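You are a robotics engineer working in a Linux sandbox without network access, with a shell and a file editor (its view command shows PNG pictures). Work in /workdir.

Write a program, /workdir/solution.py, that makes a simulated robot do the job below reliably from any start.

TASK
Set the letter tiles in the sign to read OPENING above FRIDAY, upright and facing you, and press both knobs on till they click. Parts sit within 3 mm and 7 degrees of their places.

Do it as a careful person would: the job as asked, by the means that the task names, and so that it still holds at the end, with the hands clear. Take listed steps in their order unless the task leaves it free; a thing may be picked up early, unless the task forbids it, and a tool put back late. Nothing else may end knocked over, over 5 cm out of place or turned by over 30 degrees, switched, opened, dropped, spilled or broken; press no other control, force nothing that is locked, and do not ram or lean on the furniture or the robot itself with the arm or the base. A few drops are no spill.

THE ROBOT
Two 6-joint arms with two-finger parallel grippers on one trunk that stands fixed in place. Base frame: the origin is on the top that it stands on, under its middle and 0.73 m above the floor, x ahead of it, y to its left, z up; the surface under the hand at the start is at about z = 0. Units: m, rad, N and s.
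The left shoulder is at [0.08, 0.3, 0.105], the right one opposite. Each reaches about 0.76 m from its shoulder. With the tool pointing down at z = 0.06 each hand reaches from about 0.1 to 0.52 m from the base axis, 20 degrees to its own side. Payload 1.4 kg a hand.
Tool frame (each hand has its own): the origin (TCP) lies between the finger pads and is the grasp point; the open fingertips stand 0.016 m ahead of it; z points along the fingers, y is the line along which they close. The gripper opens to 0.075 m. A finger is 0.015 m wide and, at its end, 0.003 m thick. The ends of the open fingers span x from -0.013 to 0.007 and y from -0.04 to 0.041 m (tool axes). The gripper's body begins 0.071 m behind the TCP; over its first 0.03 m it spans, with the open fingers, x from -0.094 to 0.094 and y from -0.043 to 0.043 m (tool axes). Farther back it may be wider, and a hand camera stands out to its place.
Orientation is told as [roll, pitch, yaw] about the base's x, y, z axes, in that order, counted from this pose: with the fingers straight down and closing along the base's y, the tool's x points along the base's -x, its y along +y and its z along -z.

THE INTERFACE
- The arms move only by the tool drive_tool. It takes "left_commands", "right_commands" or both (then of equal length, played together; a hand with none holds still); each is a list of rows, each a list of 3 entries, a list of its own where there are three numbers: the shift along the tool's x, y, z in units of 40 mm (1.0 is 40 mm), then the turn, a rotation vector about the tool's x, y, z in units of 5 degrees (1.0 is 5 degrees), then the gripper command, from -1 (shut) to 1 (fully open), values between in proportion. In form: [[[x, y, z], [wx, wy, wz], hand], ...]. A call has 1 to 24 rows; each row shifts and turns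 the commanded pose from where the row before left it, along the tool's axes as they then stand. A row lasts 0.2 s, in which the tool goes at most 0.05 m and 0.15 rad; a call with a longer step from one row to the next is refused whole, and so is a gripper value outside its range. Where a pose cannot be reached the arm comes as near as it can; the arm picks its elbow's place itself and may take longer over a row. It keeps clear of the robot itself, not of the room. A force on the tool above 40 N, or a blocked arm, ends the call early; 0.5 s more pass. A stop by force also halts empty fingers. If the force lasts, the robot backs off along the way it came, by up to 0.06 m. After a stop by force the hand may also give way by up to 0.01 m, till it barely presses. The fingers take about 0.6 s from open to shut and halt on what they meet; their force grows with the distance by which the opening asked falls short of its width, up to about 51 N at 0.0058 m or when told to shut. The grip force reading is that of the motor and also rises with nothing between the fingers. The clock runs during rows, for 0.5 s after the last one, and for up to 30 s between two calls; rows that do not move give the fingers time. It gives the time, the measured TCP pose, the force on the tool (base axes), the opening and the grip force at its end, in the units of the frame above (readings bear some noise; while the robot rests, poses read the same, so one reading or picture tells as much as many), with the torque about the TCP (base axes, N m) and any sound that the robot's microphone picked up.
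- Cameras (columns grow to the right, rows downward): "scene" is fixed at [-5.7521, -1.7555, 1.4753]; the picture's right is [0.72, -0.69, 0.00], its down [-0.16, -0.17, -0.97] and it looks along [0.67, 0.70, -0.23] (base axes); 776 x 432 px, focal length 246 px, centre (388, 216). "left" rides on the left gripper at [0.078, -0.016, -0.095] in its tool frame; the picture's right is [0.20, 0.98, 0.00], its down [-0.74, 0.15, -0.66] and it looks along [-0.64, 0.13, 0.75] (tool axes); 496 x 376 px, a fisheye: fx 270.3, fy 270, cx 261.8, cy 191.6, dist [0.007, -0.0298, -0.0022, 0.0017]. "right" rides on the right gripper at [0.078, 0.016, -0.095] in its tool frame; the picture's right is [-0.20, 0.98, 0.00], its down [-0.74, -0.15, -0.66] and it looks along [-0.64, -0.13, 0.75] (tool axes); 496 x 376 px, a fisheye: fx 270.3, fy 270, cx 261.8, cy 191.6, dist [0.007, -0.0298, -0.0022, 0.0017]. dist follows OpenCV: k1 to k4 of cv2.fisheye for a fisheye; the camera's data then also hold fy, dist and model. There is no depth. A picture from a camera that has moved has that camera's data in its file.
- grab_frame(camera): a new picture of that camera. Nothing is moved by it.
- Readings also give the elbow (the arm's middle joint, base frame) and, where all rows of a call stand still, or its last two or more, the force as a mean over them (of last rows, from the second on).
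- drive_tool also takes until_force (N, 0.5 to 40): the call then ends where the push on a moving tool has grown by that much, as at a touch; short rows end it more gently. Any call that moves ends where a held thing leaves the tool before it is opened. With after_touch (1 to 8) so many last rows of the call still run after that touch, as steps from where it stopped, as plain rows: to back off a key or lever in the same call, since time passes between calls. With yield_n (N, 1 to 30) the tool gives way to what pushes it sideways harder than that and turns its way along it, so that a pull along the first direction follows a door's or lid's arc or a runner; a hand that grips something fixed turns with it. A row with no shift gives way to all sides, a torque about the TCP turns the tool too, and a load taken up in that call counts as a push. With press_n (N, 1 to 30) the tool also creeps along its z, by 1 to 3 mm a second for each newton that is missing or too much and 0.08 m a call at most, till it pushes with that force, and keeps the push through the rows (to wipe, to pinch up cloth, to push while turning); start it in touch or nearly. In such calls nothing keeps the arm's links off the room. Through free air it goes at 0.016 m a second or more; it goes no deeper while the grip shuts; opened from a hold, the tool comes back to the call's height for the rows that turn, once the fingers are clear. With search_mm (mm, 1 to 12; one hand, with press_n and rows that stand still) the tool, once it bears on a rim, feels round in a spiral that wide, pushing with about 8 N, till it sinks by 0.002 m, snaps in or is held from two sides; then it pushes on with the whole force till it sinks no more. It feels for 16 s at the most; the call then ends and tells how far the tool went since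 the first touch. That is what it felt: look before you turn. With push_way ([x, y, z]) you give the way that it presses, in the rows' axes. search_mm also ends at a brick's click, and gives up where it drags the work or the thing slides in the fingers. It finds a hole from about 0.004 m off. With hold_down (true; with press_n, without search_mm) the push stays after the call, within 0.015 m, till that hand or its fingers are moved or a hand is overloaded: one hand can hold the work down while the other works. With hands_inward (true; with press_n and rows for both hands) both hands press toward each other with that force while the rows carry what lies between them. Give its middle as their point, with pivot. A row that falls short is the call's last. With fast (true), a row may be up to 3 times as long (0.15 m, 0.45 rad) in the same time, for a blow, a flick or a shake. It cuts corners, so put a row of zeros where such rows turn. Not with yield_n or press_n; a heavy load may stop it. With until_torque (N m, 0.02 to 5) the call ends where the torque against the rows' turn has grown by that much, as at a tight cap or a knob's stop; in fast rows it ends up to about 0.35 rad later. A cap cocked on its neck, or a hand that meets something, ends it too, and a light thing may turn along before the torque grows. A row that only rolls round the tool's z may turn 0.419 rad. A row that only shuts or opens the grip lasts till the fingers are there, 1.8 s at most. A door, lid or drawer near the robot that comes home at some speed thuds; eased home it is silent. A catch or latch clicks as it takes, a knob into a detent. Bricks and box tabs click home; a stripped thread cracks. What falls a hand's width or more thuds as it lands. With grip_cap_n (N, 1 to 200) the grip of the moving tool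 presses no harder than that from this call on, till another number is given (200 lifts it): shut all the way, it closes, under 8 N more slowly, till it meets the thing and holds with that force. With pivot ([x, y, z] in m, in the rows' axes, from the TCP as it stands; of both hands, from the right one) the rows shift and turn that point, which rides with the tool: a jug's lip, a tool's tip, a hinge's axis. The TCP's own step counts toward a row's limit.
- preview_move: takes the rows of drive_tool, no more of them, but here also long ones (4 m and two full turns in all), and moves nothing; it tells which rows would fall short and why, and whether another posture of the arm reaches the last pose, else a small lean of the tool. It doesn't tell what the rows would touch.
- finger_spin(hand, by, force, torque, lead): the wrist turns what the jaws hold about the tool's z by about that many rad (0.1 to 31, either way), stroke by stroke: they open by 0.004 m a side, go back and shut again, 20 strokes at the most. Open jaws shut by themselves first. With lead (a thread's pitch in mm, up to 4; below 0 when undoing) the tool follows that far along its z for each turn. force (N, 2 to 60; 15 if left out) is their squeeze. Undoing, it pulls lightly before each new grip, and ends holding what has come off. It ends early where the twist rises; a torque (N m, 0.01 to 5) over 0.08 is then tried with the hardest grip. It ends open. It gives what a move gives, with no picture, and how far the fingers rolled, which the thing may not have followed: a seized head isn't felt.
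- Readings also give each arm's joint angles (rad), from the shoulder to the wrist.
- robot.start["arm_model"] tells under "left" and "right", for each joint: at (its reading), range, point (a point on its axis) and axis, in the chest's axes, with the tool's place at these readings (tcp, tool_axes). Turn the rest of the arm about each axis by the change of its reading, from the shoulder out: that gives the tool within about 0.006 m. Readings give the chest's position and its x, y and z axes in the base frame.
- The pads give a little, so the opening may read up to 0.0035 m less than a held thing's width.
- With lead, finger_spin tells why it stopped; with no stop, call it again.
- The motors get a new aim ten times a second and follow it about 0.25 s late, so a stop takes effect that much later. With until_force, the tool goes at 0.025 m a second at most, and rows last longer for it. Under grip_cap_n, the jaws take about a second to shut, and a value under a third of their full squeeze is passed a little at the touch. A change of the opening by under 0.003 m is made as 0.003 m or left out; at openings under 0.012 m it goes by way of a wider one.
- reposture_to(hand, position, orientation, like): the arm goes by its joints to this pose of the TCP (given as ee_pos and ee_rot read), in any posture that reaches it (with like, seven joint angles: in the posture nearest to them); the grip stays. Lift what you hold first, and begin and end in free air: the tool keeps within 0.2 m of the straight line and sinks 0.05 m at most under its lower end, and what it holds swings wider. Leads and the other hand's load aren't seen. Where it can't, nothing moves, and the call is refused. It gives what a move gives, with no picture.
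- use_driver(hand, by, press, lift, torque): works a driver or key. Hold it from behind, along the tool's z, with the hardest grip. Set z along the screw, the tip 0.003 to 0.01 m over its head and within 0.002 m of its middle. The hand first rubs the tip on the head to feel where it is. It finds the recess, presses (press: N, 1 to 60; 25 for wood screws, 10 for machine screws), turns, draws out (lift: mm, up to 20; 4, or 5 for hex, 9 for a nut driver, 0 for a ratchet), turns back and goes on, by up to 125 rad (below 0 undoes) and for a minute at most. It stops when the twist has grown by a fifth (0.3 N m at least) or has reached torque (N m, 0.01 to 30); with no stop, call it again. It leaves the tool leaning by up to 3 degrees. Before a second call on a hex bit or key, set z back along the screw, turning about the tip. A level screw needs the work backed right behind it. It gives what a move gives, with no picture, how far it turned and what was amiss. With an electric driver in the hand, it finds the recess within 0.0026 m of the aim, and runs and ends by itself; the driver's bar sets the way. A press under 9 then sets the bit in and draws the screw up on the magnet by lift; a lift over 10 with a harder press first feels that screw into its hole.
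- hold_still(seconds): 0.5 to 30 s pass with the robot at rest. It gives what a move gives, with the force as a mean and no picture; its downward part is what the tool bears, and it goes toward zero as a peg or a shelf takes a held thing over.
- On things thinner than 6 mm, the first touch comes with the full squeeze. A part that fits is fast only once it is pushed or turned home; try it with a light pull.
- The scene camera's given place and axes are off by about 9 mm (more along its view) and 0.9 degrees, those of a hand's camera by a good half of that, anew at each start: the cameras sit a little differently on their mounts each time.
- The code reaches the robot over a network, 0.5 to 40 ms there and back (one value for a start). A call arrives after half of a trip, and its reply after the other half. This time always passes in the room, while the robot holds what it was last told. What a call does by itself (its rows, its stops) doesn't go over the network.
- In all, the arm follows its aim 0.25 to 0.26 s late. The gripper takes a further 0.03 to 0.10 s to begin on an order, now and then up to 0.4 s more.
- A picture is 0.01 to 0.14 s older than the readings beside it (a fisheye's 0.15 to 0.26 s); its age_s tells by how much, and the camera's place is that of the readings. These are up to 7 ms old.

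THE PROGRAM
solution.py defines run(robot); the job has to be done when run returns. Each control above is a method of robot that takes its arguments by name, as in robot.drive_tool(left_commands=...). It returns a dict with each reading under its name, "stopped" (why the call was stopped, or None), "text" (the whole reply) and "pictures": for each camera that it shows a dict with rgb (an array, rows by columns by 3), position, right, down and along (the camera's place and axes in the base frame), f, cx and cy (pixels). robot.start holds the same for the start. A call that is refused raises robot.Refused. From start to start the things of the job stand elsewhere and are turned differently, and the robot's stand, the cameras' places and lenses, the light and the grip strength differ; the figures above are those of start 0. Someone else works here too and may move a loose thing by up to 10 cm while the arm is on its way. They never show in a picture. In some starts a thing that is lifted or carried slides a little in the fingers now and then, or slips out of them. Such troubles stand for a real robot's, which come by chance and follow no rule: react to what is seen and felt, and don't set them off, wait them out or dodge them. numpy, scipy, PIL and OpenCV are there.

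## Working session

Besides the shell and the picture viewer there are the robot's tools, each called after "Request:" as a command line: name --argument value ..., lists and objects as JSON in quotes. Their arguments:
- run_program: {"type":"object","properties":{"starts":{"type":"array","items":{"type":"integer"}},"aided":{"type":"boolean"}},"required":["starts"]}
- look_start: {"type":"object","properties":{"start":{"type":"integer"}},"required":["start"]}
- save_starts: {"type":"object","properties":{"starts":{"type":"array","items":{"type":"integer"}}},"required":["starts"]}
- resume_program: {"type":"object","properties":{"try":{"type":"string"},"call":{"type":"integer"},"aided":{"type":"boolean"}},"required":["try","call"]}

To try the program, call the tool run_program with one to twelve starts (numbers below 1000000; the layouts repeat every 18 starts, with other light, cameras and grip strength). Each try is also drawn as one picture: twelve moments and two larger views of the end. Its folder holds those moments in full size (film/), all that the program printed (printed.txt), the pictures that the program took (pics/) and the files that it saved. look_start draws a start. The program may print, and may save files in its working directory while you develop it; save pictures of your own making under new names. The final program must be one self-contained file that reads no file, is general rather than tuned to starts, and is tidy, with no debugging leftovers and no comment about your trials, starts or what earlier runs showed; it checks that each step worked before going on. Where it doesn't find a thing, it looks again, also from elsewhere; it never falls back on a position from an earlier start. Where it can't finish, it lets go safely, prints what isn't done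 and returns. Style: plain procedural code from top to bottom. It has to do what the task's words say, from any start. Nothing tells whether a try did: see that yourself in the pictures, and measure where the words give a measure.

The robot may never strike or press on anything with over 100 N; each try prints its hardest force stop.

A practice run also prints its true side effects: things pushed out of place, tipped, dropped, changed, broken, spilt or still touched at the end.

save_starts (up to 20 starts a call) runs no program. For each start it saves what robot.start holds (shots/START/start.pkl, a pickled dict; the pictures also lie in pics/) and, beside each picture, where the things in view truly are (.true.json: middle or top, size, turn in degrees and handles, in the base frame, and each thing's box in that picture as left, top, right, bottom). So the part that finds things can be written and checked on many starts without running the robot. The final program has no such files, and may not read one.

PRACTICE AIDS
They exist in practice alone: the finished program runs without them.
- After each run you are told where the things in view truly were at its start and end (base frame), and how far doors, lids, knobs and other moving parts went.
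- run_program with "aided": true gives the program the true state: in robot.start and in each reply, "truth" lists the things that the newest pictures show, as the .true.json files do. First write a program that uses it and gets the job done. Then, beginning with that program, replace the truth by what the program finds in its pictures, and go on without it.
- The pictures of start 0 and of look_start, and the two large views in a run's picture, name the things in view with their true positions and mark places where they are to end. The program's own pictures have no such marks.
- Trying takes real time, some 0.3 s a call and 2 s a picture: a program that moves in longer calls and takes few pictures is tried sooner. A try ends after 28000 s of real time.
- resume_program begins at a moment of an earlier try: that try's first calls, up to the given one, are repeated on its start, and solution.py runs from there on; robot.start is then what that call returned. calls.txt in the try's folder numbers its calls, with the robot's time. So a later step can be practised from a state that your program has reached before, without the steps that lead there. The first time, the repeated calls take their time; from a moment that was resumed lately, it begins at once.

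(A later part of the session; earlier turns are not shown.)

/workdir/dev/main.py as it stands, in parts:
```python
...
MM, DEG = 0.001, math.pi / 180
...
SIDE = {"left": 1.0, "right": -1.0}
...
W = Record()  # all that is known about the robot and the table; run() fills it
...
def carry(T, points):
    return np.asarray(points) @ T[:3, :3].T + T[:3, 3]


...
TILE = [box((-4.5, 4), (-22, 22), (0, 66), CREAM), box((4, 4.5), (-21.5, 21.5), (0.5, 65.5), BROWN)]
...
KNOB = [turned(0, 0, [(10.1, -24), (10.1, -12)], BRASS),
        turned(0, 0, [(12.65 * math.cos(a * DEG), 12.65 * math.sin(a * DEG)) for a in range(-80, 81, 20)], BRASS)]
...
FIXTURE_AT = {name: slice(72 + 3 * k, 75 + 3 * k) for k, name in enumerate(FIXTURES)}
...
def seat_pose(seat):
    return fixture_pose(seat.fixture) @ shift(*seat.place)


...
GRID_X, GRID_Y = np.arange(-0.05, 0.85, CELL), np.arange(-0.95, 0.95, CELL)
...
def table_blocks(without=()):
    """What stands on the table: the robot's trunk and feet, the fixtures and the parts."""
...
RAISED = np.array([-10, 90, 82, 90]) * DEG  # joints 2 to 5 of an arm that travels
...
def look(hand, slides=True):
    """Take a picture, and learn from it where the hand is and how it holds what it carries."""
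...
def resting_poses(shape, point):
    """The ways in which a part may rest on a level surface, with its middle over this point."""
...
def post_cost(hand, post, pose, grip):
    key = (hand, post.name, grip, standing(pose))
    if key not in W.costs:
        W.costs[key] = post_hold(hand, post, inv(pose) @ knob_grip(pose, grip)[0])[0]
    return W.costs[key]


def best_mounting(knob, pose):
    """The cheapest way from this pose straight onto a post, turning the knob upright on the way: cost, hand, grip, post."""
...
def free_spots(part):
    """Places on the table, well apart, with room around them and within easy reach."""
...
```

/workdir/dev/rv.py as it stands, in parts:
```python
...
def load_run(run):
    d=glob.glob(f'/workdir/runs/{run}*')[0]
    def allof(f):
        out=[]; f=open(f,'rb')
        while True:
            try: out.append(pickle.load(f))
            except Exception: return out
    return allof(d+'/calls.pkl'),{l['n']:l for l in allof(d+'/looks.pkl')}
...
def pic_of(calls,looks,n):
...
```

```bash
cd /workdir; grep -v "   move" runs/017_start120/log.txt | cut -c1-200 | head -120
```

```text
  36 loose the first knob 72 0.90 0.40 0.97 74 0.72 [319.7 -440.6 10.3] [0.98 0.19 0.11]
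  36 loose the second knob 72 0.89 0.38 0.98 55 0.63 [197.5 308.0 12.9] [0.30 -0.95 0.11]
  41 inspected left [1.00 1.00 1.00 0.95 1.00 1.00 0.92] [1.00 1.00 1.00 0.95 1.00 1.00 0.92] [0.91 0.86 0.62 0.92 0.94 0.98 0.66]
  44 inspected right [1.00 1.00 1.00 1.00 1.00 1.00 0.92] [1.00 1.00 1.00 1.00 1.00 1.00 0.92] [0.92 0.96 0.78 0.91 0.74 0.98 0.60]
  44 letters DNAIRGOYP-IEFN [0.79 0.87 0.84 0.99 0.80 0.86 0.90 0.94 0.85 0.83 0.97 0.72 0.78 0.91]
  44 PRINT tile P: from right 1.2 to sign 1.5 with the right hand
  46 pick right tile P [-1.0 -0.2 -1.2] 0.81 0.35 [-0.01 -0.45 0.15]
  48 pick right tile P [-2.5 2.5 0.6] 0.67 0.28
  49 pick right tile P [0.53 -0.01 -0.68] 0.67 0.28
  54 seat right tile P sign 1.5 [-0.2 1.6 78.3] [0.2 -11.8 0.0] 0.78 0.63 0.30 0.32 [1.7 -0.2 0.0] [0.4 2.0 -0.8]
  56 seat right tile P sign 1.5 [1.0 1.9 22.7] [5.3 -0.2 -0.6] 0.69 0.52 0.27 0.30 [-0.44 0.03 0.01] [-0.0 -0.3 -1.1]
  56   hover [1.2 1.2 1.4 0.7] [5.3 -0.2 -0.6 1.0 1.9 22.7]
  57   hover [0.42 0.12 0.63 0.29] [5.7 0.5 0.6 0.2 3.5 20.8]
  58   entered [-0.2 0.4 7.6] [3.5 -0.1 0.2] [1.6 -0.8 0.5]
  59   pushed [0.1 0.9 0.2 0.6 0.8 1.0] [-1.5 -1.9 6.2]
  63 left tile P [0.11 0.07 1.00] [-0.64 0.38 -0.18] 0.85
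  63 PRINT tile P: from sign 1.5 to sign 1.2 with the right hand
  66 pick right tile P [-1.6 1.2 0.5] 0.94 0.40 [-0.10 0.57 0.73]
  68 pick right tile P [-0.96 -0.87 -0.12] 0.88 0.34
  73 seat right tile P sign 1.2 [0.2 0.6 78.1] [0.26 -0.06 0.19] 0.73 0.87 0.30 0.30 [1.1 -0.1 -0.0] [-0.02 0.13 0.25]
  75 seat right tile P sign 1.2 [-0.2 -2.3 23.6] [-5.9 -0.3 -0.0] 0.71 0.79 0.34 0.33 [-0.04 0.09 -0.08] [-0.2 -1.1 2.2]
  75   hover [0.2 0.8 2.3 0.1] [-5.9 -0.3 -0.0 -0.2 -2.3 23.6]
  76   entered [-0.4 -0.5 7.2] [-3.8 0.4 -0.3] [2.1 1.4 0.9]
  77   pushed [-0.2 0.1 -0.2 -0.5 -1.1 0.0] [0.7 1.7 2.0]
  81 left tile P [-0.01 -0.00 0.03] [-0.81 0.85 0.52] 0.94
  81 costs 0.93 inf
  81 PRINT the first knob: to the left post with the right hand
  83 loose the first knob 10 0.91 0.35 0.85 80 0.54 [319.2 -437.3 8.2] [0.98 0.19 0.10]
  85 loose the first knob 10 0.91 0.28 0.86 94 0.11 [318.6 -437.2 7.0] [0.98 0.20 0.10]
  86 pick knob [0.3 0.3 0.0 2.6 -0.6 -3.7]
  87 pick knob [1.5 0.7 -0.8 2.6 -1.2 -3.6]
  88 pick knob [1.2 0.5 -1.2 2.2 -1.2 -3.7]
  90 gripped 24.00
  92 held [-0.7 1.1 0.0] [-3.0 -0.1 11.7] 0.88 91 0.31 0.31 [0.2 1.3 0.4] [-0.14 0.05 0.01]
  94 above [-2.5 0.1 40.2]
  95   aimed 24.00 [-1.1 -0.6 25.0] [1.2 1.9 1.2]
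  96 near [-1.7 -0.5 24.9] 0.82 0.34 1.00 0.34 0.34 [0.16 0.86 0.09] [0.04 0.02 -0.05]
  97   aimed 16.00 [0.9 -0.1 13.5] [0.80 0.00 1.00]
  98   aimed 5.00 [-0.0 0.4 4.5] [-0.30 0.10 1.00]
  99   aimed 0.00 [0.2 1.1 0.5] [-0.3 -1.7 0.9]
 100 down [0.6 -0.0 1.2]
 103 mounted [-0.0 -0.8 1.4] 0.99 95 0.33 0.83
 105 mounted [0.73 -0.23 0.66] 0.99 73 0.28 0.80
 107 tips [1.5 -0.1 -1.7] [0.3 2.4 5.0] [60.6 10.0]
 108 REPLY None [('heard', 'snap')]
 108 pressed [0.9 1.3 2.1] [-2.9 -3.1 23.1]
 110 costs inf 1.89
 110 PRINT the second knob: to a better place with the left hand
 110 (0, 0, 0, 14) [146.0 150.0 12.5]
 113 loose the second knob 10 0.87 0.24 0.81 104 0.72 [193.9 311.6 11.3] [0.29 -0.95 0.10]
 115 loose the second knob 10 0.88 0.20 0.84 114 0.25 [193.4 313.5 12.9] [0.31 -0.95 0.10]
 116 pick knob [0.3 0.3 -0.5 2.7 -2.0 -8.4]
 117 pick knob [0.3 0.8 -0.4 1.8 -2.9 -7.4]
 118 pick knob [0.4 0.9 -0.5 1.9 -3.1 -7.2]
 119 gripped 38.50
 120 PRINT the second knob is not gripped; trying anew
 121 costs inf 1.61
 121 PRINT the second knob: to a better place with the left hand
 121 (0, -18, 0, 14) [146.0 75.0 12.5]
 123 loose the second knob 10 0.87 0.27 0.89 96 0.93 [193.7 315.4 14.2] [0.31 -0.95 0.11]
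 125 loose the second knob 10 0.88 0.25 0.87 121 1.27 [192.6 315.7 15.6] [0.31 -0.95 0.11]
 126 pick knob [-0.1 0.5 -0.4 2.9 -0.8 -7.3]
 127 pick knob [-0.6 1.0 0.1 3.3 -0.9 -6.1]
 128 pick knob [0.5 1.4 0.7 2.7 0.2 -6.8]
 129 gripped 38.50
 130 PRINT the second knob is not gripped; trying anew
 131 costs inf 1.82
 131 PRINT the second knob: to a better place with the left hand
 131 (2, 0, 0, 14) [146.0 150.0 12.5]
 134 loose the second knob 10 0.91 0.33 1.00 97 0.83 [190.9 308.3 13.1] [0.31 -0.94 0.12]
 136 loose the second knob 10 0.91 0.28 1.00 106 0.39 [191.2 307.0 15.5] [0.30 -0.95 0.12]
 137 pick knob [-0.5 -0.1 -0.0 0.6 2.4 -6.0]
 138 pick knob [-0.4 0.1 -0.4 -0.1 2.5 -5.9]
 139 pick knob [-1.9 0.3 0.2 0.3 2.5 -4.5]
 140 gripped 38.50
 141 PRINT the second knob is not gripped; trying anew
 142 costs inf 2.32
 142 PRINT the second knob: to a better place with the left hand
 142 (1, -36, 0, 14) [146.0 150.0 12.5]
 144 loose the second knob 10 0.91 0.33 0.98 95 0.38 [190.6 310.4 14.1] [0.29 -0.95 0.12]
 146 loose the second knob 10 0.92 0.31 0.98 107 0.18 [191.0 311.8 12.7] [0.30 -0.95 0.12]
 147 pick knob [-0.0 0.1 -0.1 5.8 0.6 -6.2]
 148 pick knob [0.0 1.0 -0.4 5.4 0.8 -5.4]
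 149 pick knob [0.0 0.9 -0.6 5.4 0.7 -6.1]
 151 gripped 35.90
 153 held [0.00 0.00 0.00] [-4.7 -4.2 6.6] 0.87 99 0.25 0.34 [0.3 0.5 1.8] [-4.6 -0.1 -0.5]
 158 laid 3.18 [-0.3 -1.9 4.2]
 161 loose the second knob 10 0.90 0.25 0.93 91 0.12 [148.4 150.7 11.8] [-0.99 -0.01 0.10]
 161 costs inf 2.52
 161 PRINT the second knob: to a better place with the left hand
 161 (2, 0, 0, 14) [147.2 72.2 12.5]
 163 loose the second knob 10 0.92 0.32 1.00 91 0.28 [147.2 150.2 12.5] [-0.99 -0.03 0.12]
 165 loose the second knob 10 0.91 0.27 0.99 104 0.08 [146.8 149.7 13.4] [-0.99 -0.03 0.12]
 166 pick knob [-0.5 0.2 -0.2 1.4 2.9 -5.7]
 167 pick knob [-1.1 0.5 -0.2 1.7 3.6 -4.8]
 168 pick knob [-1.2 0.6 -0.2 1.4 2.5 -5.0]
 170 gripped 24.20
 172 held [-0.73 0.69 0.11] [-3.0 0.4 9.4] 0.67 107 0.16 0.20 [0.1 3.8 0.5] [-1.3 -0.1 1.3]
 176 laid 0.75 [2.5 1.9 8.3]
 177 laid 0.39 [2.2 2.9 16.4]
 180 loose the second knob 10 0.93 0.34 1.00 88 0.34 [148.8 72.4 14.7] [-0.78 -0.59 0.21]
 180 costs inf 1.01
 180 PRINT the second knob: to a better place with the left hand
 180 (0, 0, 10, 14) [325.0 -104.0 12.5]
 183 loose the second knob 10 0.88 0.24 0.93 99 0.38 [149.4 73.8 12.7] [-0.80 -0.59 0.10]
 185 loose the second knob 10 0.89 0.24 0.94 108 0.02 [149.1 74.0 12.7] [-0.79 -0.60 0.09]
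 186 pick knob [0.0 -0.0 -0.2 1.9 0.3 -6.0]
 187 pick knob [-0.0 -0.1 -0.3 1.4 0.5 -5.9]
 188 pick knob [0.3 -0.1 -0.5 2.0 0.2 -5.4]
 190 gripped 24.20
 192 held [0.00 0.00 0.00] [-0.4 1.0 12.1] 0.61 118 0.19 0.25 [1.5 13.5 -1.0] [-1.8 -0.2 -1.3]
 196 laid 1.26 [1.1 -4.3 1.9]
 199 loose the second knob 10 0.89 0.26 0.99 100 0.36 [327.4 -104.8 11.7] [-0.02 -0.99 -0.14]
 199 costs inf 3.26
 199 PRINT the second knob: to a better place with the left hand
 199 (0, 0, 10, 14) [150.0 71.0 12.5]
 201 loose the second knob 10 0.88 0.26 0.96 93 0.11 [327.5 -105.8 10.6] [-0.03 -0.99 -0.14]
 203 loose the second knob 10 0.90 0.23 0.95 102 0.07 [325.9 -104.9 10.4] [-0.03 -0.99 -0.14]
 204 pick knob [-0.3 -0.2 -0.3 -1.3 0.2 -7.9]
 205 pick knob [-0.5 -0.4 -0.4 -1.1 0.2 -6.9]
```

```bash
cd /workdir/dev; cat rv.py; cat t24.py; cat t25.py; cat build.py; ls; ls ../runs/017_start116
```

```text
"""Review a live run."""
from off import *
import glob
def load_run(run):
    d=glob.glob(f'/workdir/runs/{run}*')[0]
    def allof(f):
        out=[]; f=open(f,'rb')
        while True:
            try: out.append(pickle.load(f))
            except Exception: return out
    return allof(d+'/calls.pkl'),{l['n']:l for l in allof(d+'/looks.pkl')}
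def image_of(calls,n): return cv2.imdecode(calls[n][2]['png'],1)[::-1,::-1].copy()
_pal={}
def pic_of(calls,looks,n):
    l=looks[n]; make_seats()
    if id(calls) not in _pal:
        first=min(looks)
        _pal[id(calls)]={h:make_palette([image_of(calls,k) for k in range(first) if calls[k][0]=='grab_frame' and calls[k][1]['camera']==h]) for h in SIDE}
    W.palette=_pal[id(calls)]
    W.state,W.cov,W.mount,W.found=l['state'].copy(),l['cov'].astype(float),l['mount'],set(l['found'])
    W.posture={h:l['q'] for h in SIDE}
    seats={s.name:s for s in W.seats+W.posts}
    W.parts=[Record(name=a,shape=TILE if t else KNOB,where=w,seat=seats.get(s),pose=p.copy()) for a,t,w,s,p in l['parts']]
    pic=Record(hand=l['hand'],image=image_of(calls,n),q=l['q'],lag=l['lag'],opening=l['opening'],gripper=hand_shape(l['opening']),camera=l['camera'],n=n)
    develop(pic); return pic
def label(im,t):
    cv2.putText(im,str(t),(5,18),0,0.6,(0,255,255),2); return im
def overlay(pic,scale=1):
    th=scenery(pic); return label(draw(pic,th[1:],scale,th[:1]),pic.n)
if __name__=='__main__':
    calls,looks=load_run(sys.argv[1]); ims=[]
    mode=sys.argv[3] if len(sys.argv)>3 else 'o'
    for n in eval(sys.argv[2]):
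        if n not in looks: ims.append(label(image_of(calls,n)[...,::-1].copy(),n)); continue
        pic=pic_of(calls,looks,n)
        if 'r' in mode: ims.append(label((255*(pic.image[...,::-1]/255.)**0.8).astype(np.uint8),n))
        if 'o' in mode: ims.append(overlay(pic))
        if 'c' in mode: ims.append(classes(pic))
    cols=3 if len(ims)!=4 else 2
    while len(ims)%cols: ims.append(ims[0]*0)
    cv2.imwrite('/tmp/v.png',np.vstack([np.hstack(ims[i:i+cols]) for i in range(0,len(ims),cols)]))
from t22 import *
main.note=lambda *a: None
for s in eval(sys.argv[1]):
    P,K=survey_pics(f'014_start{s}'); t0=time.time(); W.costs={}; W.q={h:np.r_[-15*DEG,RAISED,0] for h in SIDE}
    W.table=gaussian_filter(np.float32(vote_volume(P)[TABLE,0]>0.1),2)
    off=fixture_pose('sign')[:3,3]-__import__('t20').sign_true(f'014_start{s}')
    ks=[Record(name='knob',shape=KNOB,where='loose',failed=[],pose=frame(rz((t['yaw']-90)*DEG)@ry(84*DEG),np.array(t['centre'])+off)@shift(0,0,0.006)) for t in K]
    tiles=W.parts[:]; W.parts+=ks
    for k in ks:
        if gap_to_sign(k.pose[:3,3])<0.045:
            b=best_shift(k,0.06); print(s,'  early',k.pose[:3,3],round(b[0],2),b[1:3],b[3] is not None and b[3][:3,3],round(time.time()-t0))
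            if b[3] is not None: k.pose=b[3]
    for p,seat in zip(tiles,W.seats[:13]): p.seat=seat
    W.costs={}
    for _ in range(6):
        w=[k for k in ks if k.where=='loose']
        if not w: break
        k=min(w,key=lambda k:best_mounting(k,k.pose)[0]); m=best_mounting(k,k.pose); b=best_shift(k) if m[0]>1 else (math.inf,)
        if b[0]+.6<m[0]: print(s,'  shift',k.pose[:3,3],round(b[0],2),b[1:3],b[3][:3,3],round(time.time()-t0)); k.pose=b[3]
        elif m[0]<math.inf: print(s,'  mount',k.pose[:3,3],round(m[0],2),m[1:3],m[3].name); k.where,k.seat,k.pose='seated',m[3],np.eye(4)
        else: print(s,'STUCK',k.pose[:3,3]); break
from rv import *
ims=[]
for run,n in eval(sys.argv[1]):
    calls,looks=load_run(run); pic=pic_of(calls,looks,n)
    ims.append(label((255*(pic.image[...,::-1]/255.)**0.8).astype(np.uint8),n)); ims.append(classes(pic) if len(sys.argv)<3 else overlay(pic))
cv2.imwrite('/tmp/v.png',np.vstack([np.hstack(ims[i:i+4]) for i in range(0,len(ims),4)]))
import glob,sys,types
def build():
    src=''.join(open(f).read() for f in sorted(glob.glob('/workdir/src/p*.py'))).rstrip('\n')+'\n'
    open('/workdir/dev/main.py','w').write(src)
if __name__=='__main__': build()
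__pycache__
ba0.py
ba1.py
ba2.py
both.sh
build.py
cams.pkl
check.py
data.py
eng.py
err1.py
exp1.py
exp2.py
feat0.py
harness.py
kin.py
lib0.py
main.py
models.py
mont.py
off.py
rv.py
t1.py
t10.py
t11.py
t12.py
t13.py
t14.py
t15.py
t16.py
t17.py
t18.py
t19.py
t2.py
t20.py
t21.py
t22.py
t23.py
t24.py
t25.py
t26.py
t27.py
t28.py
t29.py
t3.py
t30.py
t31.py
t32.py
t4.py
t5.py
t6.py
t7.py
t8.py
t9.py
vis0.py
calls.pkl
calls.txt
film
film.png
log.txt
looks.pkl
pics
printed.txt
solution.py
```

```bash
cd /workdir/dev; python3 build.py; cat > st.py <<'EOF'
"""Restore planning state from a run's look."""
from rv import *
def restore(run,n):
    calls,looks=load_run(run); n=max(k for k in looks if k<=n)
    pic=pic_of(calls,looks,n); W.costs={}; W.misses=[]
    rep=[c[2] for c in calls[:n+1] if isinstance(c[2],dict) and 'left_joint angles' in c[2]][-1]
    W.q={h:np.delete(rep[h+'_joint angles'],2) for h in SIDE}; W.opening={h:rep[h+'_opening'] for h in SIDE}; W.grip=dict(W.opening)
    W.command={h:W.q[h].copy() for h in SIDE}
    W.table=np.ones((len(GRID_X),len(GRID_Y)))
    for p in W.parts: p.failed=[]; p.gripped=p.pose; p.letter=p.name[-1] if p.name.startswith('tile') else None
    W.knobs=[p for p in W.parts if p.shape is KNOB]; W.tiles=[p for p in W.parts if p.shape is TILE]
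    return calls,looks,pic
def parked(): W.q={h:np.r_[-15*DEG,RAISED,0] for h in SIDE}
def plan_view(marks=(),k=700):
    im=np.full((int(0.8*k),int(1.7*k),3),255,np.uint8)
    def px(p): return (int((0.85-p[1])*k),int((0.72-p[0])*k))
    for T,h in table_blocks():
        pts=carry(T,np.array([(a,b,c) for a in(-1,1) for b in(-1,1) for c in(-1,1)])*h)
        cv2.polylines(im,[cv2.convexHull(np.int32([px(p) for p in pts]))],True,(0,0,0),1)
    for p,c in marks: cv2.circle(im,px(p),3,c,-1)
    return im
EOF
cat > t40.py <<'EOF'
from st import *
main.note=lambda *a: None
calls,looks,pic=restore('017_start116',147); parked()
print({n:W.state[FIXTURE_AT[n]] for n in W.found})
k=W.knobs[0]
lying=resting_poses(KNOB,np.array([0.2,0,0]))[0]
for h in SIDE:
    for p in W.posts: print(h,p.name,seat_pose(p)[:3,3],post_cost(h,p,lying,(0,-36,0,14)))
sp=free_spots(k); marks=[]
for s in sp:
    c=[best_mounting(k,pose)[0] for pose in resting_poses(KNOB,s)[:8]]
    print(s[:2],np.round(c,1)); marks.append((s,(0,160,0) if min(c)<9 else (0,0,255)))
cv2.imwrite('/tmp/v.png',plan_view(marks))
EOF
python3 t40.py
```

```text
{'drawing': array([ 0.535,  0.152, -0.156]), 'carton': array([ 0.649, -0.598,  0.107]), 'sign': array([ 0.309, -0.197,  0.001]), 'left': array([ 0.221,  0.099, -0.534]), 'right': array([ 0.29 , -0.543, -0.2  ])}
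left the left post [ 0.339 -0.005  0.128] 0.11827769528486226
left the right post [ 0.339 -0.389  0.128] inf
right the left post [ 0.339 -0.005  0.128] 0.017361901723892393
right the right post [ 0.339 -0.389  0.128] 0.006413475725875313
[0.175 0.5  ] [0.1 inf 0.4 0.1 0.1 inf inf 0.1]
[0.275 0.375] [inf 0.4 0.1 0.1 inf inf 0.1 0.1]
[0.25  0.425] [0.4 inf 0.1 0.1 inf inf 0.1 0.1]
[0.3 0.3] [inf 0.3 0.1 0.1 inf inf inf 0.4]
[0.225 0.475] [0.3 inf 0.3 0.1 0.1 inf 0.1 0.1]
[ 0.15 -0.1 ] [inf inf inf 0.  0.4 inf inf 0.3]
[0.15 0.55] [0.1 inf inf 0.1 0.1 inf inf 0.1]
[0.25  0.325] [0.4 0.2 0.1 0.1 inf 0.1 inf 0.1]
[0.325 0.35 ] [inf inf 0.1 0.1 inf inf 0.3 0.6]
[ 0.15 -0.5 ] [inf 0.8 inf inf 0.  0.  0.3 inf]
[0.3  0.45] [inf inf 0.3 0.1 inf inf 0.1 0.1]
[0.15 0.45] [0.1 0.3 0.1 0.1 0.1 inf inf 0.1]
[0.2 0.4] [0.1 0.3 0.1 0.1 0.9 inf 0.1 0.1]
[0.35  0.275] [inf 0.5 0.1 inf inf inf inf inf]
[0.275 0.5  ] [inf inf 0.6 0.1 inf inf 0.2 0.1]
[0.225 0.55 ] [0.4 inf inf 0.1 0.1 inf inf 0.1]
[0.35 0.4 ] [inf inf 0.1 0.1 inf inf 0.1 inf]
[0.175 0.6  ] [0.2 inf inf 0.2 0.1 inf inf 0.1]
[ 0.175 -0.15 ] [inf 1.2 inf 0.  0.  inf 0.  0.9]
[0.35  0.475] [inf inf 0.5 0.1 inf inf 0.1 0.5]
[0.3  0.55] [inf inf inf 0.1 inf inf inf 0.1]
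[ 0.175 -0.45 ] [inf inf 0.  inf 0.  0.  0.3 inf]
[0.375 0.325] [inf inf 0.1 0.3 inf inf 0.1 inf]
[0.25 0.6 ] [inf inf inf 0.1 0.1 inf inf 0.1]
[0.15 0.65] [0.3 inf inf 0.6 0.1 inf inf 0.1]
[ 0.15  -0.575] [inf inf inf inf 0.  0.1 inf inf]
[0.4  0.45] [inf inf 0.5 0.1 inf inf 0.1 inf]
[0.225 0.65 ] [inf inf inf 0.3 0.1 inf inf 0.1]
[0.375 0.525] [inf inf inf 0.1 inf inf 0.2 0.3]
[0.35  0.575] [inf inf inf 0.1 inf inf inf 0.1]
```

```bash
cd /workdir; sed -n '/^ 110 PRINT/,/^ 142 /p' runs/017_start120/log.txt | cut -c1-200; cd dev; python3 - <<'EOF'
from rv import *
calls,looks=load_run('017_start120')
for n in range(112,142):
    c=calls[n]
    if c[0]=='drive_tool': print(n,c[2]['left_ee_pos'],c[2]['left_ee_rot'],c[2]['left_wrist_force'],c[2]['left_wrist_torque'],np.round(np.delete(c[2]['left_joint angles'],2)/DEG))
for t in looks[115]['truth']:
    if 'knob' in t['name']: print(t)
EOF
```

```text
 110 PRINT the second knob: to a better place with the left hand
 110 (0, 0, 0, 14) [146.0 150.0 12.5]
 111    move [-0.09 -0.11 -0.34 -0.12 -0.15 0.16] [-0.53 -0.91 0.64 0.74 0.60 -0.60] [-73.1 -26.2 12.4 6.3 2.7 -2.1]
 112    move [-0.38 -0.09 0.04 0.11 -0.10 -0.49] [0.26 -0.87 1.00 -0.53 0.55 -0.93] [31.8 -14.4 46.0 -17.9 0.5 -61.3]
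 113 loose the second knob 10 0.87 0.24 0.81 104 0.72 [193.9 311.6 11.3] [0.29 -0.95 0.10]
 114    move [0.42 -0.00 -0.05 -0.21 -0.16 0.34] [-0.14 0.44 0.92 -0.79 0.48 -0.33] [0.0 0.7 1.8 -2.6 -0.0 0.0]
 115 loose the second knob 10 0.88 0.20 0.84 114 0.25 [193.4 313.5 12.9] [0.31 -0.95 0.10]
 116    move [0.4 0.9 0.8 -2.1 -0.1 -0.1] [-0.1 1.3 1.7 -2.7 -0.7 0.7] [0.0 1.0 1.6 -2.6 -0.0 0.0]
 116 pick knob [0.3 0.3 -0.5 2.7 -2.0 -8.4]
 117    move [-0.3 0.8 1.2 -2.7 -0.3 -0.8] [0.3 2.0 2.9 -4.1 -1.0 -0.0] [0.6 1.2 1.3 -2.9 0.0 0.0]
 117 pick knob [0.3 0.8 -0.4 1.8 -2.9 -7.4]
 118    move [0.0 0.7 1.2 -2.8 0.0 -0.4] [0.3 2.0 3.0 -4.2 -0.7 -1.0] [0.0 0.9 1.2 -2.8 0.0 -0.4]
 118 pick knob [0.4 0.9 -0.5 1.9 -3.1 -7.2]
 119    move [0.0 0.8 1.4 -3.0 -0.2 -0.4] [0.3 1.4 3.2 -4.4 -0.9 -1.3] [0.0 0.0 1.6 -3.0 0.0 -0.5]
 119 gripped 38.50
 120 PRINT the second knob is not gripped; trying anew
 121    move [-0.35 0.15 0.26 -0.08 0.00 0.19] [0.15 -0.64 -0.79 0.54 -0.69 -0.56] [-0.0 -0.5 -3.2 3.7 0.0 -0.0]
 121 costs inf 1.61
 121 PRINT the second knob: to a better place with the left hand
 121 (0, -18, 0, 14) [146.0 75.0 12.5]
 122    move [0.27 0.26 0.21 -0.35 0.28 0.25] [0.76 0.73 -0.71 0.20 0.98 0.96] [12.6 14.7 -1.4 0.0 11.4 14.5]
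 123 loose the second knob 10 0.87 0.27 0.89 96 0.93 [193.7 315.4 14.2] [0.31 -0.95 0.11]
 124    move [0.34 0.25 -0.18 -0.10 -0.12 0.34] [-0.20 0.80 0.72 -0.82 0.81 -0.33] [0.0 1.1 1.5 -2.6 -0.0 0.0]
 125 loose the second knob 10 0.88 0.25 0.87 121 1.27 [192.6 315.7 15.6] [0.31 -0.95 0.11]
 126    move [-0.4 0.4 0.7 -1.5 -0.4 -0.8] [0.3 1.0 1.5 -2.2 -1.0 0.1] [0.0 1.3 1.3 -2.6 -0.0 0.0]
 126 pick knob [-0.1 0.5 -0.4 2.9 -0.8 -7.3]
 127    move [-0.5 0.9 0.8 -2.1 -0.5 -0.4] [-0.1 1.9 2.2 -3.6 -1.3 -1.0] [0.0 1.0 1.2 -2.4 0.0 -0.4]
 127 pick knob [-0.6 1.0 0.1 3.3 -0.9 -6.1]
 128    move [-0.8 0.7 0.9 -2.2 -0.7 -0.1] [-1.1 2.1 1.9 -3.7 -2.0 -1.1] [-1.2 2.0 0.0 -1.5 -1.1 -0.9]
 128 pick knob [0.5 1.4 0.7 2.7 0.2 -6.8]
 129    move [-0.2 0.7 1.1 -2.3 -0.3 -0.3] [-0.7 1.5 2.7 -3.9 -1.1 0.5] [0.0 0.0 1.5 -2.6 0.0 0.6]
 129 gripped 38.50
 130 PRINT the second knob is not gripped; trying anew
 131    move [0.44 -0.07 0.36 -0.14 0.27 0.10] [-0.12 -0.86 -0.48 0.47 -0.55 -0.50] [-0.0 -1.2 -2.7 3.9 0.0 -0.0]
 131 costs inf 1.82
 131 PRINT the second knob: to a better place with the left hand
 131 (2, 0, 0, 14) [146.0 150.0 12.5]
 133    move [-0.22 0.07 0.19 0.11 -0.12 -0.23] [-0.6 -0.6 1.1 -0.6 0.5 0.6] [-25.2 -22.8 48.8 -14.0 0.5 63.7]
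 134 loose the second knob 10 0.91 0.33 1.00 97 0.83 [190.9 308.3 13.1] [0.31 -0.94 0.12]
 135    move [-0.42 -0.22 0.04 -0.05 -0.18 -0.21] [0.28 0.29 0.99 -0.72 0.43 0.61] [-0.0 0.5 2.0 -2.5 -0.0 -0.0]
 136 loose the second knob 10 0.91 0.28 1.00 106 0.39 [191.2 307.0 15.5] [0.30 -0.95 0.12]
 137    move [-0.4 0.4 0.6 -1.4 -0.1 -0.5] [0.3 0.9 1.5 -2.1 -0.7 0.4] [-0.0 0.8 1.8 -2.6 -0.0 -0.0]
 137 pick knob [-0.5 -0.1 -0.0 0.6 2.4 -6.0]
 138    move [0.4 0.2 1.3 -2.3 0.2 0.3] [-0.2 0.7 2.8 -3.8 -0.5 0.6] [-0.2 0.0 1.4 -2.3 0.0 0.0]
 138 pick knob [-0.4 0.1 -0.4 -0.1 2.5 -5.9]
 139    move [0.0 1.2 0.5 -1.7 0.1 0.0] [-0.2 2.0 1.6 -3.2 -0.4 -0.6] [0.0 3.4 0.0 -1.9 0.0 -0.5]
 139 pick knob [-1.9 0.3 0.2 0.3 2.5 -4.5]
 140    move [0.2 0.7 1.1 -2.2 0.0 0.2] [-0.1 1.3 2.8 -3.6 -0.4 -0.4] [0.0 0.0 1.0 -2.0 0.0 0.0]
 140 gripped 38.50
 141 PRINT the second knob is not gripped; trying anew
 142    move [-0.07 0.17 -0.03 0.02 -0.00 -0.09] [0.48 -0.52 -0.82 0.60 -0.37 0.65] [0.1 -0.2 -3.3 3.5 -0.0 0.1]
112 [0.2269, 0.2938, 0.0749] [0.077, -0.024, -1.347] [1.4, 1.0, -0.1] [-0.04, 0.03, 0.04] [ 16. -24. 135.  65.  91. -61.]
114 [0.2202, 0.3012, 0.0373] [0.07, -0.014, -1.358] [-1.1, -1.1, 1.4] [-0.01, 0.05, 0.04] [ 15. -23. 143.  56.  91. -63.]
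116 [0.2177, 0.3035, 0.0208] [0.065, -0.018, -1.325] [-1.7, -2.7, 10.0] [0.0, -0.12, -0.08] [ 14. -22. 146.  52.  91. -62.]
117 [0.2171, 0.3017, 0.0196] [0.063, -0.008, -1.33] [-2.9, -1.5, 18.3] [-0.04, -0.22, -0.02] [ 15. -22. 147.  52.  91. -61.]
118 [0.217, 0.3019, 0.0193] [0.061, -0.007, -1.331] [-2.5, -2.3, 18.4] [-0.06, -0.22, 0.0] [ 15. -21. 147.  52.  91. -61.]
119 [0.2174, 0.3022, 0.0205] [0.073, -0.011, -1.333] [-2.0, -1.4, 18.9] [-0.05, -0.2, 0.04] [ 15. -22. 147.  52.  92. -61.]
120 [0.2174, 0.3026, 0.0205] [0.075, -0.011, -1.337] [-2.1, -2.3, 18.4] [-0.04, -0.23, 0.02] [ 15. -22. 147.  52.  92. -62.]
121 [0.2161, 0.3025, 0.0818] [0.075, -0.01, -1.344] [0.7, 0.2, -0.8] [0.0, -0.03, 0.05] [ 15. -27. 135.  68.  92. -62.]
122 [0.2161, 0.2958, 0.0671] [0.035, 0.271, -1.32] [-1.8, 2.5, -1.2] [-0.05, 0.0, 0.02] [ 28. -12. 133.  68. 103. -47.]
124 [0.2155, 0.3001, 0.0329] [0.035, 0.277, -1.322] [-0.5, -0.9, 1.3] [-0.01, 0.07, 0.01] [ 27.  -9. 139.  59. 103. -48.]
126 [0.2141, 0.2976, 0.0156] [0.038, 0.281, -1.314] [-0.1, -0.8, 7.2] [-0.01, -0.07, -0.05] [ 28.  -7. 142.  54. 103. -47.]
127 [0.214, 0.2983, 0.0146] [0.042, 0.288, -1.325] [-0.2, -4.2, 14.9] [0.0, -0.2, -0.07] [ 28.  -7. 142.  54. 104. -47.]
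128 [0.2145, 0.2994, 0.0143] [0.016, 0.298, -1.332] [-2.4, -7.8, 15.0] [0.03, -0.28, -0.1] [ 27.  -5. 141.  55. 103. -48.]
129 [0.2143, 0.2988, 0.0149] [0.036, 0.292, -1.311] [0.2, -7.5, 16.6] [-0.02, -0.24, -0.17] [ 28.  -6. 142.  54. 104. -47.]
130 [0.2143, 0.2987, 0.0149] [0.036, 0.292, -1.311] [0.1, -7.2, 16.8] [0.0, -0.21, -0.19] [ 28.  -6. 142.  54. 104. -47.]
131 [0.2143, 0.2991, 0.0767] [0.033, 0.288, -1.312] [-0.7, -0.8, -1.0] [-0.01, -0.04, 0.04] [ 27. -12. 131.  71. 103. -47.]
132 [0.2337, 0.313, 0.1195] [-0.129, -0.077, 1.402] [1.4, -0.1, 1.0] [-0.06, -0.02, -0.04] [-17. -27. 126.  72.  91.  63.]
133 [0.2133, 0.3206, 0.0782] [-0.11, -0.032, 1.817] [0.8, 0.0, 1.5] [-0.01, 0.03, -0.05] [-23. -33. 139.  68.  91.  81.]
135 [0.211, 0.3104, 0.0408] [-0.101, -0.025, 1.806] [-0.6, 2.0, 1.0] [-0.04, 0.02, -0.01] [-20. -33. 147.  60.  91.  84.]
137 [0.2101, 0.308, 0.0233] [-0.098, -0.021, 1.807] [-1.7, 2.5, 8.1] [-0.02, 0.25, -0.05] [-19. -32. 151.  55.  91.  84.]
138 [0.2095, 0.3094, 0.0233] [-0.098, -0.017, 1.817] [-1.8, 1.8, 15.7] [-0.01, 0.49, -0.1] [-20. -32. 151.  55.  90.  84.]
139 [0.2092, 0.3091, 0.0207] [-0.072, -0.014, 1.801] [-6.0, 1.2, 14.9] [0.25, -0.16, 0.17] [-20. -30. 150.  55.  90.  83.]
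140 [0.2093, 0.3094, 0.0225] [-0.082, -0.015, 1.801] [-3.1, 1.9, 16.4] [0.21, -0.12, 0.14] [-20. -30. 150.  55.  90.  83.]
141 [0.2093, 0.3094, 0.0225] [-0.082, -0.015, 1.799] [-3.0, 1.3, 18.1] [0.25, -0.13, 0.14] [-20. -30. 150.  55.  90.  83.]
{'name': 'sign knob', 'centre': [0.213, 0.315, 0.012], 'size': [0.026, 0.025, 0.036], 'yaw': 16.0, 'tilt': 84, 'foot_top_z': [-0.002, 0.026]}
{'name': 'sign knob', 'centre': [0.24, -0.008, 0.123], 'size': [0.026, 0.025, 0.036], 'yaw': 161.0, 'tilt': 0, 'foot_top_z': [0.105, 0.141]}
```

```bash
cd /workdir/dev; python3 rv.py 017_start120 "[113,115,125,136,146,153]" o
```

```text
(no output)
```

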